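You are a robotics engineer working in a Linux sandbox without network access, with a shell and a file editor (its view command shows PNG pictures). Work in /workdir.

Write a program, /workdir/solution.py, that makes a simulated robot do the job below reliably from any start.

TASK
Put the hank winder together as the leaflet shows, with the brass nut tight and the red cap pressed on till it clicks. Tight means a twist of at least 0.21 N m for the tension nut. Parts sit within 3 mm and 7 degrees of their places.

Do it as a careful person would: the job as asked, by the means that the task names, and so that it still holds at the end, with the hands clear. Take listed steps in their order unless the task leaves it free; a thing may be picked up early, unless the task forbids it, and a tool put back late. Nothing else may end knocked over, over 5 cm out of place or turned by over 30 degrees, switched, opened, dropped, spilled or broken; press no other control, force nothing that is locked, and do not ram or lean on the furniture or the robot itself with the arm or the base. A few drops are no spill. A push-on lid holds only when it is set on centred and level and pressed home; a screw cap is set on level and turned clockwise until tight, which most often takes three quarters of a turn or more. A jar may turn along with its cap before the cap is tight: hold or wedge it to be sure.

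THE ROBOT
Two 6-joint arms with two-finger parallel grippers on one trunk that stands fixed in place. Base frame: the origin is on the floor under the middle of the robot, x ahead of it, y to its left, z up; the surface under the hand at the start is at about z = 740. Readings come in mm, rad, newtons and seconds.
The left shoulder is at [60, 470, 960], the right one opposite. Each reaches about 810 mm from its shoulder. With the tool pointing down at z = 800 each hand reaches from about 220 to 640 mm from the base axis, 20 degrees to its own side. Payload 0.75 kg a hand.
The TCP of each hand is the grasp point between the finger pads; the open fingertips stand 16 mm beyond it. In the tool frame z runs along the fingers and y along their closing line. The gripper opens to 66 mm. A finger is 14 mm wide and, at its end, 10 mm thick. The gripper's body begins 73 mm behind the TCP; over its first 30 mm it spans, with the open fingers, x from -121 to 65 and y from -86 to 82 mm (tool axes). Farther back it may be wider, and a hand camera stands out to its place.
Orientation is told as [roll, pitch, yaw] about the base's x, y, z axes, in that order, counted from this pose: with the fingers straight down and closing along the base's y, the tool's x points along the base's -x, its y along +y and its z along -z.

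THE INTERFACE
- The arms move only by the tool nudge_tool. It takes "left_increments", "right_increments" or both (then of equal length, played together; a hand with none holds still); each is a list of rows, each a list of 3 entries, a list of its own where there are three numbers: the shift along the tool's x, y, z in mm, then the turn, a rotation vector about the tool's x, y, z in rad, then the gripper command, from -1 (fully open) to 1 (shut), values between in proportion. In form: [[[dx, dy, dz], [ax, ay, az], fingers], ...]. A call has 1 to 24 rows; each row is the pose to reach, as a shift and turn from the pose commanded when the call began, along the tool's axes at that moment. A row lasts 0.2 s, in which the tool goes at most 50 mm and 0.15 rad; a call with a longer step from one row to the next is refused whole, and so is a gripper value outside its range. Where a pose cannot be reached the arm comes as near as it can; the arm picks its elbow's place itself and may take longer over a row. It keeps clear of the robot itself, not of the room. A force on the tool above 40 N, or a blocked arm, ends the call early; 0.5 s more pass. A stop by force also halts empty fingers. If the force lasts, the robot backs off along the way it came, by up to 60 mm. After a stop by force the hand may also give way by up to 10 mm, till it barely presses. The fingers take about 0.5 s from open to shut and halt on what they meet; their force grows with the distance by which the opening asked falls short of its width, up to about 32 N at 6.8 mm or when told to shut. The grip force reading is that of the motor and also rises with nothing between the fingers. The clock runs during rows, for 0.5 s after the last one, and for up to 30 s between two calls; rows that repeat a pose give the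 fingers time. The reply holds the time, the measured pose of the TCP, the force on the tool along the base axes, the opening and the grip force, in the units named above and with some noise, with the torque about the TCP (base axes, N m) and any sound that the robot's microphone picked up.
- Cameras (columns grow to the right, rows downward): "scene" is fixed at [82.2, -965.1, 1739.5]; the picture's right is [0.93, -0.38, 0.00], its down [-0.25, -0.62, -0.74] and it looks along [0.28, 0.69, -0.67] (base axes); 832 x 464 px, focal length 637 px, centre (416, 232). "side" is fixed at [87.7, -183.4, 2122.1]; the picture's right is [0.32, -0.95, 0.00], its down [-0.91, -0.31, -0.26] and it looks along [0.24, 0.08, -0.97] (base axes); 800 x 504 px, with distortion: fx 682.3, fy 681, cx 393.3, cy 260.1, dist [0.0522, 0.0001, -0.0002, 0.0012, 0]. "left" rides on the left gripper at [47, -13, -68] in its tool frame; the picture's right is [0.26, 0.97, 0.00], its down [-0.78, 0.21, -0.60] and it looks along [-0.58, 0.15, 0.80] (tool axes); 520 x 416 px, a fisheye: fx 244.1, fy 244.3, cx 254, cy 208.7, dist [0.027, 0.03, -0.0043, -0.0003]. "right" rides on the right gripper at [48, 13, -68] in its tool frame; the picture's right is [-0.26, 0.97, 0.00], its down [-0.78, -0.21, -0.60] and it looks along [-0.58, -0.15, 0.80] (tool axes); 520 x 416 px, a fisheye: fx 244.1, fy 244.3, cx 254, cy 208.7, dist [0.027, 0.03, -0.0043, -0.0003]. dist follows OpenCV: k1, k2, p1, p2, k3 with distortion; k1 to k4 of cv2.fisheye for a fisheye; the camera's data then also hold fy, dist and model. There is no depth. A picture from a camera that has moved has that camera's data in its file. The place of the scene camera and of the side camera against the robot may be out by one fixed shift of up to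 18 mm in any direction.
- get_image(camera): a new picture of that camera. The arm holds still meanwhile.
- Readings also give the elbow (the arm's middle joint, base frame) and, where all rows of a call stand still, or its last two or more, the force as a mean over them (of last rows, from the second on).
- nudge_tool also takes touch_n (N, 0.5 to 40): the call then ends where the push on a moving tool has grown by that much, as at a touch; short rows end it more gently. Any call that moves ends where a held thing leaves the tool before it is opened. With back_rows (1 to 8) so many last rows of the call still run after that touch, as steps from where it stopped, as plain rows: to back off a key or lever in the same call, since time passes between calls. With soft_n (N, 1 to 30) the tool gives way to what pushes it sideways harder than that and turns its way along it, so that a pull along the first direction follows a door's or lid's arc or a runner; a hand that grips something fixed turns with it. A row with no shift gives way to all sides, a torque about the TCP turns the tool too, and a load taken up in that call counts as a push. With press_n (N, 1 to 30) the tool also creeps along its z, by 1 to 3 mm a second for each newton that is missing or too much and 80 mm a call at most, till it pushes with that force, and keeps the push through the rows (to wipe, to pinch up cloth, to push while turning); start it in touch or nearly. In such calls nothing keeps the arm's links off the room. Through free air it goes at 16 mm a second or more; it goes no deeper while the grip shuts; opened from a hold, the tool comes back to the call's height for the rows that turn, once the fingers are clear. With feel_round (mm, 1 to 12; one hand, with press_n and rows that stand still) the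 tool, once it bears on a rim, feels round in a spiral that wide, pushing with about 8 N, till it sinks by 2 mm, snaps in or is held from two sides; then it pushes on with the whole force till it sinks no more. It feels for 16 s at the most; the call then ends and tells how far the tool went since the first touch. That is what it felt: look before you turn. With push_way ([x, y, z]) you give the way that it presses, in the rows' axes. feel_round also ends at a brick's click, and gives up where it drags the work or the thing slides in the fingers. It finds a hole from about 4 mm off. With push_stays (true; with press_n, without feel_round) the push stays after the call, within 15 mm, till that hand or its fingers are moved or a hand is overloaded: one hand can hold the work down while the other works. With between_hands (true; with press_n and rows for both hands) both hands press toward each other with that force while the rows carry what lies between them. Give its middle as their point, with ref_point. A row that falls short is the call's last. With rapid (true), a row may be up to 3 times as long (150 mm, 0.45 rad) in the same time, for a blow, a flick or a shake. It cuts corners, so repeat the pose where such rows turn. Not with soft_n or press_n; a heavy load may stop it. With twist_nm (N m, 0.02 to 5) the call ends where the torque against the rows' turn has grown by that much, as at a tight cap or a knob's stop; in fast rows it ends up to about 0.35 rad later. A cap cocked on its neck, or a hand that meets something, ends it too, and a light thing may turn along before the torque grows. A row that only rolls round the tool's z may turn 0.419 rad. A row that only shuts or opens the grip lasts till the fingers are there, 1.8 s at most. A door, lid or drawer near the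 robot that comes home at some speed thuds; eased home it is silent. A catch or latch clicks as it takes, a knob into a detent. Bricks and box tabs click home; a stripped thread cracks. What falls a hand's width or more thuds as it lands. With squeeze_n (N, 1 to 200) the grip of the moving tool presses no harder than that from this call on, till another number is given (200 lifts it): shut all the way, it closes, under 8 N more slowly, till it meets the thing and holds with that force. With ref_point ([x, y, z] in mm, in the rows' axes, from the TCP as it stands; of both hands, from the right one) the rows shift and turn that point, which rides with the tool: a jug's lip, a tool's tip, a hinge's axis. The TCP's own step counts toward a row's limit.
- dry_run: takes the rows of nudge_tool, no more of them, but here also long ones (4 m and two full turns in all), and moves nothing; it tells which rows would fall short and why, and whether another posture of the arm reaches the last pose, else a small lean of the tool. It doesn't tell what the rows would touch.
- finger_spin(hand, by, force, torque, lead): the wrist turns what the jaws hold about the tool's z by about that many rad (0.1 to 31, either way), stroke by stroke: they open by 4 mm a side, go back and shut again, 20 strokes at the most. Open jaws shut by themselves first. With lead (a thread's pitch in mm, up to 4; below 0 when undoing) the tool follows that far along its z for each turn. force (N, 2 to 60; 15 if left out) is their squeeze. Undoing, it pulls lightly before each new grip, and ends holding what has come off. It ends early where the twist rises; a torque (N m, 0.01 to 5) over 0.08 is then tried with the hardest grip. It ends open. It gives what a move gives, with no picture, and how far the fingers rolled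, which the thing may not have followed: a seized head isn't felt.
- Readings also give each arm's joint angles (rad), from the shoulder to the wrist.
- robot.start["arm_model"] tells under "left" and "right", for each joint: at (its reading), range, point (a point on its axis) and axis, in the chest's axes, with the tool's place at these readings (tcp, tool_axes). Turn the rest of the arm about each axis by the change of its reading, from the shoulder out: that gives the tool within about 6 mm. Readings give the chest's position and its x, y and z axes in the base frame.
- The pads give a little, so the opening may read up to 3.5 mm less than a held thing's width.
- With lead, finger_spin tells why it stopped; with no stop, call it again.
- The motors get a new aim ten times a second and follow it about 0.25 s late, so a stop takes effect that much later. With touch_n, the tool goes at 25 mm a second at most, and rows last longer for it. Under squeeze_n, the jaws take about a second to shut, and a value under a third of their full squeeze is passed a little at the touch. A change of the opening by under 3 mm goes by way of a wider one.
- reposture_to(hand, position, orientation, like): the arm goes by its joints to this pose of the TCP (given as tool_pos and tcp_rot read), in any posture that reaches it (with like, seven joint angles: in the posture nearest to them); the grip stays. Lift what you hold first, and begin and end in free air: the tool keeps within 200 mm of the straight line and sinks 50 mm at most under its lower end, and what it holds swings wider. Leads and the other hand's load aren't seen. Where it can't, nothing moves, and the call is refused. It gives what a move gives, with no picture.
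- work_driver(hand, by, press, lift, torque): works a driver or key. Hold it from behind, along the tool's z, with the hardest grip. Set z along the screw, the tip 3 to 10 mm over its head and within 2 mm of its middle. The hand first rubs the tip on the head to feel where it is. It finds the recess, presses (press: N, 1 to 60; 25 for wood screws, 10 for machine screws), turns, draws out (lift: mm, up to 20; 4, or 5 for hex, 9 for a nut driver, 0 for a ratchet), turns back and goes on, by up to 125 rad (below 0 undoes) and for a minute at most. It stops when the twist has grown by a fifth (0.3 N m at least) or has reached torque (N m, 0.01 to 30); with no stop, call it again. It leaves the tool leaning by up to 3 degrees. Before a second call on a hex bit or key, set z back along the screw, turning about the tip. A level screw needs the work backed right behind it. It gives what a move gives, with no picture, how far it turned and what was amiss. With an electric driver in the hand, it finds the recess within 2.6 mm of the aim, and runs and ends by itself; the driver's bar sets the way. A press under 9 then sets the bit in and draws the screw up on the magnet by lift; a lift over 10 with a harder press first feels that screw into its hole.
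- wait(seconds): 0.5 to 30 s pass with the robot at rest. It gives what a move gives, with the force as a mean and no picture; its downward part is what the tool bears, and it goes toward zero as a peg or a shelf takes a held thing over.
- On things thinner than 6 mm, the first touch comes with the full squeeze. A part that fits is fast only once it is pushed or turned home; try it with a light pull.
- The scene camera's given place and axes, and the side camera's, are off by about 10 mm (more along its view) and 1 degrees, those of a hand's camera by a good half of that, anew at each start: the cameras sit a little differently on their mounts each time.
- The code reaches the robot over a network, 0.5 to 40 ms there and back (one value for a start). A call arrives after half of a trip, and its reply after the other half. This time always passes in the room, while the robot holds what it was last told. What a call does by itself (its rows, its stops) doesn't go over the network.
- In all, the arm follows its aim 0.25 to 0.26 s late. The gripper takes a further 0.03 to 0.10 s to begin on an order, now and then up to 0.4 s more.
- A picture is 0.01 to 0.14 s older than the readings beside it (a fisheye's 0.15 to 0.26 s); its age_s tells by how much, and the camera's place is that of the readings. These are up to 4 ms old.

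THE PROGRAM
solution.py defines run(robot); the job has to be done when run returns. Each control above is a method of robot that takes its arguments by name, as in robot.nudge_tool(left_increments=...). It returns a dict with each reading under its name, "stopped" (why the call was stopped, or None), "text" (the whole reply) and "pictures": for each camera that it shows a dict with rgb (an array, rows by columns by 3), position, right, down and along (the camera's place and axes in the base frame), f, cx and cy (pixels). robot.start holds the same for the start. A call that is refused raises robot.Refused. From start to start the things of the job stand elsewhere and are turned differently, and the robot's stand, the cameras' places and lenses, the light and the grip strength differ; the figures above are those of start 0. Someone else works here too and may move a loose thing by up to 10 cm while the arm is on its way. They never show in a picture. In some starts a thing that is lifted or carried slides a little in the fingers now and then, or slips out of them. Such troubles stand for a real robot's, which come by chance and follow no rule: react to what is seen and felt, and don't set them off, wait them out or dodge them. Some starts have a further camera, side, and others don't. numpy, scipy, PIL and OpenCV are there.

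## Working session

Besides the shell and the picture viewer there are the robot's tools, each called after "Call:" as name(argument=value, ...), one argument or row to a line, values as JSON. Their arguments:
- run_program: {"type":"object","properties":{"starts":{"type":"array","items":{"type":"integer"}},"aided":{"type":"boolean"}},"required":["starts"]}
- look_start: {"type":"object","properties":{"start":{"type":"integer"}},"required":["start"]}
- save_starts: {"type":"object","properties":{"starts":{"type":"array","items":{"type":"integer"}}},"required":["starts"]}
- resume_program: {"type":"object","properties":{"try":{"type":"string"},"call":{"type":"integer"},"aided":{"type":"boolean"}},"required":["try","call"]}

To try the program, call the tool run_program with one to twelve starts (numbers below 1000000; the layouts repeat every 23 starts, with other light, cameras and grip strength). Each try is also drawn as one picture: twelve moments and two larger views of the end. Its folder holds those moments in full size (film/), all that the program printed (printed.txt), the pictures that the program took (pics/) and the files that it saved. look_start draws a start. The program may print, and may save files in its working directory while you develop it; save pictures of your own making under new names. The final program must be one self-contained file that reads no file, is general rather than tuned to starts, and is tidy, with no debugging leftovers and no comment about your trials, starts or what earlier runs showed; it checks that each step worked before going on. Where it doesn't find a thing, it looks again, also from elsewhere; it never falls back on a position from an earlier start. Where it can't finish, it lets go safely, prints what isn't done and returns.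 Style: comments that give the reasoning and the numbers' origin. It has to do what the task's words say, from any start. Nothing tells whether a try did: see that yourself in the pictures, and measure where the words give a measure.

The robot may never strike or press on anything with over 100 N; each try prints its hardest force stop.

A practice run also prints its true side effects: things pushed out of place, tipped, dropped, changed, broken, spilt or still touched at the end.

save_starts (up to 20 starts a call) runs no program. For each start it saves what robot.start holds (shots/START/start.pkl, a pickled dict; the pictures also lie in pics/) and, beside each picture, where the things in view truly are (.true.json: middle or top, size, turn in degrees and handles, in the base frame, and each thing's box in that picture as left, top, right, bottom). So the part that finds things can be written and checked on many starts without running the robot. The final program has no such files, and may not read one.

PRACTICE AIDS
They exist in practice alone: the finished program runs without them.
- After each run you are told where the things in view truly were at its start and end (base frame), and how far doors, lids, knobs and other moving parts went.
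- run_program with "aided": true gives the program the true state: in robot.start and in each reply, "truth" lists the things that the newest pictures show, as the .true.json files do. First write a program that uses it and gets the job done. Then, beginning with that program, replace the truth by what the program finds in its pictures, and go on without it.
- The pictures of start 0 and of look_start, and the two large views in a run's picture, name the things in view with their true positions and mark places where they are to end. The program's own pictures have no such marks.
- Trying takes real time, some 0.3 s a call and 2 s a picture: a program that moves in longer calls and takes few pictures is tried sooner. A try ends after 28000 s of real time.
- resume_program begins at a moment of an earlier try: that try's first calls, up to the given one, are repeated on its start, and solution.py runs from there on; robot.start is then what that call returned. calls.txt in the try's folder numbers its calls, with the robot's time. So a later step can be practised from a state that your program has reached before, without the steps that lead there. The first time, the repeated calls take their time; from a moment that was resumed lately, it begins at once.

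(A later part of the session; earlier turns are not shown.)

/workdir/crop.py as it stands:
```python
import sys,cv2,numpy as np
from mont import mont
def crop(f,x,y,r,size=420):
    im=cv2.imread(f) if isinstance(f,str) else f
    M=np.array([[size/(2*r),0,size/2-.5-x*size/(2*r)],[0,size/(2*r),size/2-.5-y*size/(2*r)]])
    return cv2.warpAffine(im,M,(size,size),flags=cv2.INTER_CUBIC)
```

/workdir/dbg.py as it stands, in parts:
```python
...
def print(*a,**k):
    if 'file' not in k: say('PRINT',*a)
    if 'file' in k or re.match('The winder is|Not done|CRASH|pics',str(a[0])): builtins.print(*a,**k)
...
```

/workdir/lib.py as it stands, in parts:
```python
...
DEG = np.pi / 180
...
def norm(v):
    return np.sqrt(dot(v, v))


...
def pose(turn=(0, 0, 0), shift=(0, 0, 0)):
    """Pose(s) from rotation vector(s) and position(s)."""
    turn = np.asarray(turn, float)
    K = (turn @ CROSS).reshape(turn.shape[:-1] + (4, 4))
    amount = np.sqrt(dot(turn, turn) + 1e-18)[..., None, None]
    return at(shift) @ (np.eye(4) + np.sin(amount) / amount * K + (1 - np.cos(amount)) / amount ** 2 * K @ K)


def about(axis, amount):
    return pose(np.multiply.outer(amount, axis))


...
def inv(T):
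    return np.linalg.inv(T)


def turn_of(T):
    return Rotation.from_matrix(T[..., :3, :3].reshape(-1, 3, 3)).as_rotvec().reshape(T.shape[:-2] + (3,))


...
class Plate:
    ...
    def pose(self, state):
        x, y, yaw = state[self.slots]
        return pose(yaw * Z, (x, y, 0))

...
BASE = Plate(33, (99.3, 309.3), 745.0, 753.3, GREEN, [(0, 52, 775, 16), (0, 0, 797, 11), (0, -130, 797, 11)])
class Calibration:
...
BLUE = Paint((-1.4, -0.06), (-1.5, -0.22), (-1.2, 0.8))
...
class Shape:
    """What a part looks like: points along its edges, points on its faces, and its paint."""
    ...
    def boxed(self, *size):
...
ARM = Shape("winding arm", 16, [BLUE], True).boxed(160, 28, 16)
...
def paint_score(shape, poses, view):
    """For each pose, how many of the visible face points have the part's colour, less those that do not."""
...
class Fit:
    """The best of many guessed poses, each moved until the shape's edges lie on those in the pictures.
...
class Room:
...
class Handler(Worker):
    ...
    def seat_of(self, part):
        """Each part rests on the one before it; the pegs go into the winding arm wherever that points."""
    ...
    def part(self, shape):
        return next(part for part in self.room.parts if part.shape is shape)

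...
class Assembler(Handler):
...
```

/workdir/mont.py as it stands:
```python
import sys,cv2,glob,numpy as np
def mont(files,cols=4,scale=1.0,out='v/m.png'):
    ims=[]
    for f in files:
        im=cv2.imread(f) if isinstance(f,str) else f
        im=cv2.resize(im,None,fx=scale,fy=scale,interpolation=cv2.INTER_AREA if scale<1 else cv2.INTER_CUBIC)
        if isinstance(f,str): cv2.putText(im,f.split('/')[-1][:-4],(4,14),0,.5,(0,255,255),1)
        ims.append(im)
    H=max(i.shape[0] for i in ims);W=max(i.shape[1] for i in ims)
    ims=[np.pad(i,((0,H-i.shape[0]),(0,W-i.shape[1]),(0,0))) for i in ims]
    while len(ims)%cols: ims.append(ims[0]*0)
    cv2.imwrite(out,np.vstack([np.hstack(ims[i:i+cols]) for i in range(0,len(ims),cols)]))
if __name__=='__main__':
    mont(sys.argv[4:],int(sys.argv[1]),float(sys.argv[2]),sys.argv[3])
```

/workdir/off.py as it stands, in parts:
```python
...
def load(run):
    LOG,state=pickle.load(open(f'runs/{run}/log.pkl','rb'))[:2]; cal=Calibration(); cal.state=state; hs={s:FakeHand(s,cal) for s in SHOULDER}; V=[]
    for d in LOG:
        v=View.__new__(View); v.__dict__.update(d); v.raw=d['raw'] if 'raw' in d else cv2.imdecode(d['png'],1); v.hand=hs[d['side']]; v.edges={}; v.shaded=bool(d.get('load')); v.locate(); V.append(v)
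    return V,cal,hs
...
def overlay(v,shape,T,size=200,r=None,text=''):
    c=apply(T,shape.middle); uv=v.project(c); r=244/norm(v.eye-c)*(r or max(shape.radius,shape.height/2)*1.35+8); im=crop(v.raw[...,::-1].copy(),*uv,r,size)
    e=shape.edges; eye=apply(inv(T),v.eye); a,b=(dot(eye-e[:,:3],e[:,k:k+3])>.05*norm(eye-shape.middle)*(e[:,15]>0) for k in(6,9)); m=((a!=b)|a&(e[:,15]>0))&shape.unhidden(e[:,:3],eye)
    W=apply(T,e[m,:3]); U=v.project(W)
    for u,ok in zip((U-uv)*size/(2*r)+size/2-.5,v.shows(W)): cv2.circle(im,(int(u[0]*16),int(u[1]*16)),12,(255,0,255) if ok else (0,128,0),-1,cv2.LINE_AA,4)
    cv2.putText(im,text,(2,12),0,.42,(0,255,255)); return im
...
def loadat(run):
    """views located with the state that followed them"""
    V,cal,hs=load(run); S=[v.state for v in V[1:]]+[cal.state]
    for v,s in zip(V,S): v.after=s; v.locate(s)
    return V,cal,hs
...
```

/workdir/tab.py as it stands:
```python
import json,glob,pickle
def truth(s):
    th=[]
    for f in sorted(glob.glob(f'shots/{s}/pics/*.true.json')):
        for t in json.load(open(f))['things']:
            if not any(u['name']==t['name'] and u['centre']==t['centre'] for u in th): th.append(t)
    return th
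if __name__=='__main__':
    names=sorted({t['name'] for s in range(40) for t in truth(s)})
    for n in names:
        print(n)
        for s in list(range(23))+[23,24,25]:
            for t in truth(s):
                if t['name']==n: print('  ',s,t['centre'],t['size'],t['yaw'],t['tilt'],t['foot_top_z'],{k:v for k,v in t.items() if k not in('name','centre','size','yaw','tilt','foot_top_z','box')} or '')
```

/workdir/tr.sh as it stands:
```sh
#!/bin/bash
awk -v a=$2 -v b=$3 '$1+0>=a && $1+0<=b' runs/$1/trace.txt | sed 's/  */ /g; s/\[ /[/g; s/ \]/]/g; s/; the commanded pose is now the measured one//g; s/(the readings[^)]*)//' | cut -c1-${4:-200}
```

```bash
cd /workdir && cat > t32.py <<'E'
from off import *
import sys,glob
# measured arm turn against the truth, view by view
for f in sorted(glob.glob(f'runs/{sys.argv[1]}_start*/log.pkl')):
    run=f.split('/')[1]; L,st,EX=pickle.load(open(f,'rb')); o=[]
    job=Assembler.__new__(Assembler); cal=Calibration(); job.room=Room(cal)
    for n,d in enumerate(L):
        if not d['parts'][6][1] or not d['truth']: continue
        nx=L[n+1] if n+1<len(L) else None
        T=(nx or d)['parts'][6][0]; cal.state=(nx or d)['state']
        tr={t['name']:t for t in d['truth']}
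        if 'winding arm' in tr:
            m=np.degrees(turn_of(inv(job.seat_of(job.part(ARM)).pose)@T)[2]); m=(m+90)%180-90
            o.append('%d:%.1f/%d'%(n,m,(tr['winding arm']['yaw'])%180-90))
    print(run,' '.join(o))
E
python t32.py 019
```

```text
019_start11 83:-0.2/0 84:-0.2/0 85:-0.2/0 86:-0.1/0 87:-0.1/0 88:-0.1/0 89:-0.1/0 90:-0.2/0 91:-0.2/0 92:-0.2/0 93:-0.1/0 94:-0.1/0 95:0.0/0 96:0.0/1 97:0.0/1 98:-0.1/1 99:-0.1/1
019_start21 
019_start22 72:-0.4/0 73:-0.4/0 74:-0.3/0 75:-0.4/0 76:-0.4/0 77:-0.4/0 78:-0.4/0 79:-0.4/0 80:-0.4/0 81:-0.4/0 82:-0.4/0 83:-0.4/0 84:-0.4/0 85:-0.4/0 86:-0.4/0 87:-0.4/-1 88:-0.9/-1 89:-0.9/-1 90:-0.9/-1 91:-0.9/-1 92:-0.9/-1 93:-0.9/-1 94:-0.9/-1 95:-0.9/-1 96:-1.0/-1 97:-1.6/-1 98:0.5/1 99:0.5/1 100:0.5/1
019_start24 91:-0.2/0 92:-0.2/0 93:-0.2/0 94:-0.2/0 95:-0.2/0 96:-0.2/0 97:-0.2/0 98:-0.2/0 99:-0.3/0 100:-0.3/1 101:2.8/3 102:2.8/3 103:2.8/3 104:2.8/3 105:2.8/3 106:2.7/3 107:2.7/3 108:2.7/3 109:2.6/3 110:2.5/3 111:1.6/2 112:1.6/-2 113:1.6/-2 114:-2.0/-2 115:-0.6/-1 116:-0.7/-1 117:-0.7/-1
019_start26 74:-0.1/0 75:-0.1/0 76:-0.1/0 77:-0.1/0 78:-0.1/0 79:-0.1/0 80:-0.1/0 81:-0.2/0 82:-0.2/1 83:0.7/1 84:0.7/1 85:0.6/1 86:0.6/3 87:0.6/3 88:2.4/3 89:3.6/4 90:5.5/6 91:5.5/5 92:5.4/5 93:5.3/5 94:5.4/5 95:-0.3/0 96:-0.3/0 97:-0.3/0
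019_start27 71:0.1/0 72:0.1/0 73:0.1/0 74:0.1/0 75:0.0/0 76:0.0/0 77:0.1/0 78:0.1/0 79:0.1/0 80:0.0/0 81:0.0/0 82:0.4/0 83:0.4/0 84:0.4/0 85:0.4/0 86:0.5/0 87:0.4/0 88:0.4/0 89:0.5/0 90:0.5/0 91:0.5/0 92:0.5/0 93:0.5/0
019_start28 70:-0.1/0 71:-0.1/0 72:-0.1/0 73:-0.1/0 74:-0.1/0 75:-0.1/0 76:-0.1/0 77:-0.1/0 78:-0.1/0 79:-0.1/0 80:-0.1/0 81:-0.1/0 82:-0.1/0 83:-0.2/0 84:-0.2/0 85:-0.4/0 86:-0.4/0 87:-0.2/0 88:-0.2/0 89:-0.2/0 90:-0.3/0 91:-0.3/0
019_start29 84:-0.2/0 85:-0.2/0 86:-0.2/0 87:-0.2/0 88:-0.2/0 89:-0.2/0 90:-0.2/0 91:-0.2/0 92:-0.2/0 93:-0.2/0 94:-0.2/0 95:-0.3/0 96:-0.3/-2 97:-2.1/-2 98:-2.1/-2 99:-2.1/-2 100:-2.1/-2 101:-2.1/-2 102:-1.9/-2 103:-1.9/-2 104:-1.9/-2 105:-2.1/-2 106:-1.7/-2 107:-1.7/-2 108:-1.7/-2 109:0.2/0 110:0.2/0 111:0.2/0
019_start30 70:-0.2/0 71:-0.2/0 72:-0.2/0 73:-0.2/0 74:-0.2/0 75:-0.3/0 76:-0.3/-1 77:-1.2/-1 78:-1.2/-1 79:-1.2/-1 80:-1.2/-1 81:-1.2/-1 82:-1.2/-1 83:-1.2/-1 84:-1.1/-1 85:-1.1/0 86:-1.1/0 87:-1.1/0 88:-1.1/0
019_start31 68:-0.1/0 69:-0.1/0 70:-0.1/0 71:-0.1/0 72:-0.1/0 73:-0.1/-1 74:-0.0/-1 75:-0.0/-1 76:-0.0/-1 77:-0.0/-1 78:-1.0/-1 79:-1.5/-1 80:-1.5/-1 81:-1.2/-1 82:-1.2/-1 83:-1.2/-1 84:-1.2/-1 85:-1.3/-1 86:-1.3/-1 87:-1.1/-1 88:-1.1/-3 89:-1.1/-3 90:-1.2/-3 91:-1.2/-3
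019_start33 67:1.2/1 68:1.3/1 69:1.3/1 70:1.3/1 71:1.2/1 72:1.2/2 73:1.3/2 74:1.3/2 75:1.6/2 76:1.6/2 77:3.8/4 78:3.8/4 79:3.5/4 80:3.5/5 81:3.5/5 82:3.4/5 83:3.5/5 84:2.1/2 85:0.4/0 86:0.3/0 87:0.3/0
019_start37 65:-0.0/0 66:-0.0/0 67:-0.0/0 68:-0.0/0 69:-0.0/0 70:-0.0/0 71:-0.0/0 72:-0.0/0 73:-0.0/0 74:-0.0/0 75:-0.0/0 76:-0.0/0 77:-0.0/0 78:-0.1/0 79:-0.1/0 80:0.2/0 81:0.2/0 82:0.2/0 83:0.2/0 84:0.2/0 85:0.2/0 86:0.2/0 87:-0.3/0 88:-0.3/0 89:-0.3/0
```

```bash
cd /workdir && cat > t33.py <<'E'
from off import *
import sys
# t33.py run:views  the arm's fit
ims=[]
BAR=Shape("bar", 16, [BLUE], True).boxed(160, 28, 16)
for a in sys.argv[1:]:
    run,ns=a.split(':'); V,cal,hs=loadat(run); job=Assembler.__new__(Assembler); job.room=Room(cal)
    for n in map(int,ns.split(',')):
        v=V[n]; cal.state=v.after; seat=job.seat_of(job.part(ARM)).pose; o=''
        for shape in (ARM,BAR):
            f=Fit(shape,[v],seat@about(Z,np.arange(-90,90,5)*DEG),(4,3,2,1.2,.8),(.3,.3,.1,.001,.001,.2))
            o+=' | %.1f q %.2f s %.0f e %.0f paint %.0f'%(np.degrees(turn_of(inv(seat)@f.pose)[2]),f.quality,f.score,f.edges,paint_score(shape,f.pose[None],v)[0])
        print(run,n,BASE in v.edges,o,[t['yaw'] for t in v.truth or [] if t['name']=='winding arm'])
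        ims.append(overlay(v,ARM,f.pose,400,text=f'{run[4:]} {n}'))
mont(ims,3)
E
python t33.py 019_start31:89,90,91 019_start30:86,87,88 019_start11:97,98,99
```

```text
019_start31 89 False  | -2.7 q 0.25 s 10 e 84 paint -6 | -2.7 q 0.47 s 21 e 45 paint -7 [87.0]
019_start31 90 False  | -2.7 q 0.26 s 10 e 87 paint -9 | -2.8 q 0.49 s 21 e 46 paint -10 [87.0]
019_start31 91 False  | -3.0 q 0.26 s 17 e 58 paint 7 | -3.0 q 0.47 s 23 e 31 paint 7 [87.0]
019_start30 86 False  | -0.6 q 0.26 s 14 e 85 paint -4 | -0.5 q 0.49 s 23 e 45 paint -5 [90.0]
019_start30 87 False  | -0.5 q 0.25 s 11 e 87 paint -5 | -0.6 q 0.47 s 21 e 46 paint -6 [90.0]
019_start30 88 False  | -0.4 q 0.26 s 16 e 59 paint 6 | -0.4 q 0.47 s 23 e 32 paint 6 [90.0]
019_start11 97 False  | 1.5 q 0.26 s 11 e 86 paint -6 | 1.5 q 0.49 s 22 e 46 paint -6 [91.0]
019_start11 98 False  | 1.2 q 0.29 s 12 e 85 paint -13 | 1.2 q 0.54 s 23 e 45 paint -10 [91.0]
019_start11 99 False  | 1.4 q 0.28 s 11 e 56 paint -3 | 1.5 q 0.53 s 17 e 29 paint -3 [91.0]
```

View /workdir/v/m.png

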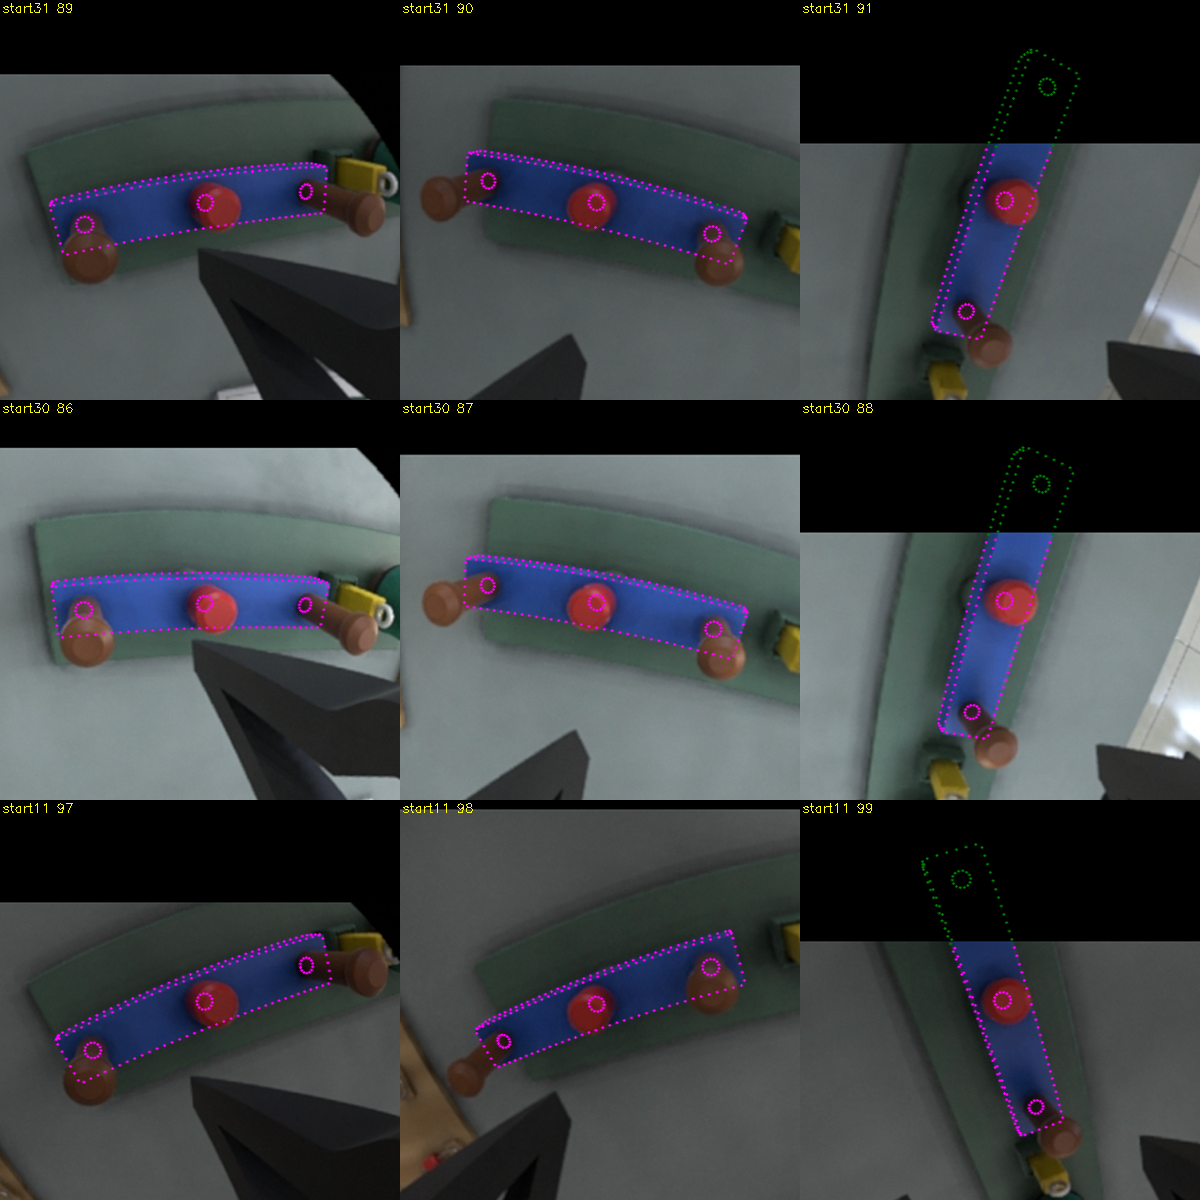

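```bash
cd /workdir && cat > t34.py <<'E'
from off import *
import sys,glob
BAR=Shape("bar", 16, [BLUE], True).boxed(160, 28, 16); R=[]
for f in sorted(glob.glob(f'runs/{sys.argv[1]}_start*/log.pkl')):
    run=f.split('/')[1]; V,cal,hs=loadat(run); job=Assembler.__new__(Assembler); job.room=Room(cal)
    for n,v in enumerate(V):
        tr=[t['yaw'] for t in v.truth or [] if t['name']=='winding arm']
        if not v.parts[6][1] or not tr or norm(v.eye[:2]-v.after[33:35]+(0,65))>200 or v.eye[2]>1060: continue
        cal.state=v.after; seat=job.seat_of(job.part(ARM)).pose; row=[]
        for shape in (ARM,BAR):
            f=Fit(shape,[v],seat@about(Z,np.arange(-90,90,5)*DEG),(4,3,2,1.2,.8),(.3,.3,.1,.001,.001,.2))
            row+=[(np.degrees(turn_of(inv(seat)@f.pose)[2])-tr[0])%180-90,f.quality,f.score,f.edges]
        R.append(row+[v.shaded])
        if abs(row[0])>.9 or abs(row[4])>.9 or row[5]<.35 or row[6]<8: print(run,n,np.array(R[-1]))
R=np.array(R); print(len(R),R.mean(0),R.std(0),np.percentile(R,5,0))
E
python t34.py 019; ./tr.sh 019_start21 648 660 150; ./tr.sh 019_start21 666 682 150
```

```text
019_start24 113 [-0.98  0.22  5.05 54.09 -1.09  0.45 11.99 26.59  0.  ]
019_start26 77 [-90.   0.   0.   0. -90.   0.   0.   0.   0.]
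019_start29 107 [ 0.63  0.31 -6.57 99.16  0.6   0.44  0.26 63.84  0.  ]
143 [-0.75  0.4  24.31 86.52 -0.76  0.57 28.21 52.73  0.42] [ 7.5   0.11 15.24 19.56  7.5   0.09 11.31 15.51  0.49] [-0.62  0.25  5.1  57.51 -0.62  0.47 12.07 30.43  0.  ]
648 1128.6 r 18 [280.5 -472.2 1032.7] F [11.8 1. 1.6] w 66.1 q [-0.01 -0.47 2.11 0. 1.48 0.01] 
649 1134.0 l 24 [560.4 201.5 884.8] F [-18.4 8.8 -0.3] w 65.5 q [0.41 0.59 1.36 0.3 0.83 1.29] 
650 1137.1 l 13 [627.5 124.4 786.3] F [0.1 0.2 5.1] w 65.5 q [0.46 1.05 0.87 0.41 0.78 1.59] 
651 1138.1 r 0 {'seconds': 0.5} [279.2 -472.3 1032.2] F [9.3 0.3 0.] w 66.1 q [-0.01 -0.47 2.12 0. 1.48 0.01] 
653 1140.5 l 6 [632.8 123.6 772.7] F [-22.7 10.2 5.] w 41.9 q [0.46 1.1 0.81 0.41 0.78 1.58] 
654 1142.2 l 6 [636. 124.9 765.8] F [-28.4 14.5 8.4] w 41.8 q [0.46 1.12 0.79 0.41 0.78 1.57] 
655 1143.1 l 2 [638.8 123.6 766.] F [-18.4 9. 9.6] w 41.8 q [0.46 1.13 0.78 0.42 0.77 1.56] 
656 1144.0 l 2 [639. 123.9 765.6] F [-2.6 1.2 6.2] w 41.7 q [0.46 1.13 0.78 0.41 0.77 1.59] 
657 1145.0 l 2 [639.1 123.9 765.8] F [-21.1 9.4 8.9] w 41.5 q [0.46 1.13 0.78 0.41 0.77 1.59] 
658 1145.9 l 2 [639.8 123.2 765.9] F [-3.2 2.5 10.7] w 42.4 q [0.46 1.13 0.78 0.41 0.76 1.58] 
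659 1147.8 l 7 [631. 126.1 784.2] F [22.7 -9.9 -7.7] w 41.8 q [0.46 1.04 0.89 0.41 0.73 1.57] 
660 1153.2 l 24 [436.5 329.1 956.5] F [14.8 -6.8 -0.8] w 41.8 q [0.3 0.06 1.87 0.13 0.99 0.76] 
666 1171.6 l 24 [619.2 120.5 841.8] F [-3.9 3.3 4.7] w 41.8 q [0.55 0.93 0.89 0.07 0.84 -1.25] 
667 1173.2 l 5 [623.5 116.7 790.2] F [4.5 -2.5 4.9] w 41.8 q [0.55 1.02 0.9 0.07 0.72 -1.27] 
668 1174.2 r 0 {'seconds': 0.5} [279.6 -472.4 1033.1] F [8. 1.2 1.7] w 66.1 q [-0.01 -0.47 2.11 -0. 1.49 0.01] 
670 1176.5 l 6 [627.7 115.9 776.2] F [-16.2 9.3 5.1] w 41.8 q [0.54 1.06 0.86 0.07 0.72 -1.27] 
671 1177.5 l 2 [632.6 117.2 777.] F [0.1 -1. 5.1] w 41.8 q [0.54 1.07 0.85 0.08 0.71 -1.28] 
672 1178.4 l 2 [631.7 118.2 774.7] F [-1.3 2.6 3.5] w 41.1 q [0.54 1.07 0.85 0.07 0.71 -1.27] 
673 1179.4 l 2 [631.1 118. 774.5] F [1.1 0.8 4.5] w 41.2 q [0.54 1.07 0.85 0.09 0.71 -1.29] 
674 1180.3 l 2 [629.2 118.5 774.5] F [-19.1 13.8 5.4] w 41.2 q [0.54 1.07 0.85 0.08 0.73 -1.27] 
675 1182.0 l 6 [633.1 115.7 767.1] F [-25.6 16.4 6.1] w 41.5 q [0.54 1.11 0.8 0.08 0.73 -1.28] 
676 1182.9 l 2 [633.5 115.6 767.] F [-13.2 8.1 11.5] w 41.9 q [0.54 1.11 0.8 0.08 0.73 -1.28] 
677 1183.9 l 2 [634.1 115.5 766.9] F [-22.2 13.7 14.6] w 42.1 q [0.53 1.11 0.8 0.09 0.73 -1.29] 
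678 1184.8 l 2 [634.9 115.6 766.9] F [-22.5 13.6 17.9] w 42.5 q [0.53 1.11 0.8 0.09 0.73 -1.29] 
679 1185.7 l 2 [635.3 115.1 767.] F [4.4 -3.2 3.4] w 42.2 q [0.53 1.11 0.8 0.09 0.73 -1.29] stopped in row 2 (left hand): the force on the tool passed
680 1186.8 l 3 [639.1 115.8 767.7] F [-16.5 8.7 5.8] w 41.6 q [0.53 1.11 0.8 0.09 0.7 -1.29] 
681 1187.7 l 2 [640.2 115.2 767.7] F [-29.5 16.6 7.4] w 42.0 q [0.53 1.11 0.8 0.08 0.7 -1.28] 
682 1189.6 l 7 [631.2 115.6 794.4] F [30. -17.1 -6.6] w 41.5 q [0.54 1.02 0.9 0.08 0.68 -1.28] 
```

```bash
cd /workdir; ls; wc -l src/*; cat build.py; cat ed.py
```

```text
__pycache__
bak
build.py
calv.py
colstat.py
crop.py
dbg.py
dev.py
e.sh
ed.py
exp1.py
exp2.py
exp3.py
exp4.py
exp_common.py
fr.py
ident1.py
ident2.py
ident3.py
ih.py
kin.py
lib.py
mc.py
mem.log
mem.sh
mont.py
off.py
pics
reg.py
resume.py
runs
s.sh
shots
solution.py
src
st.py
st2.py
start0
t.py
t10.py
t11.py
t12.py
t13.py
t14.py
t15.py
t16.py
t17.py
t18.py
t19.py
t2.py
t20.py
t21.py
t22.py
t23.py
t24.py
t25.py
t26.py
t27.py
t28.py
t3.py
t30.py
t31.py
t32.py
t33.py
t34.py
t4.py
t5.py
t6.py
t7.py
t8.py
t9.py
tab.py
tr.sh
v
vis.py
   177 src/a_geometry.py
   322 src/b_camera.py
   317 src/c_parts.py
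   220 src/d_hand.py
   268 src/e_room.py
   214 src/f_plan.py
   177 src/g_worker.py
   512 src/h_task.py
  2207 total
import sys,glob
# build.py [extra.py]: concatenates src/*.py (+ an experiment that overrides run) into solution.py; lib.py is the plain one
parts=[open(f).read().strip('\n') for f in sorted(glob.glob('/workdir/src/*.py'))]
core='\n\n\n'.join(parts)+'\n'
open('/workdir/lib.py','w').write(core)
open('/workdir/solution.py','w').write(core+''.join('\n\n'+open(f).read() for f in sys.argv[1:]))
def rep(fn,*pairs):
    p='/workdir/'+fn; s=open(p).read()
    for a,b in zip(pairs[::2],pairs[1::2]):
        assert s.count(a)==1,(fn,s.count(a),a[:70]); s=s.replace(a,b)
    open(p,'w').write(s)
```

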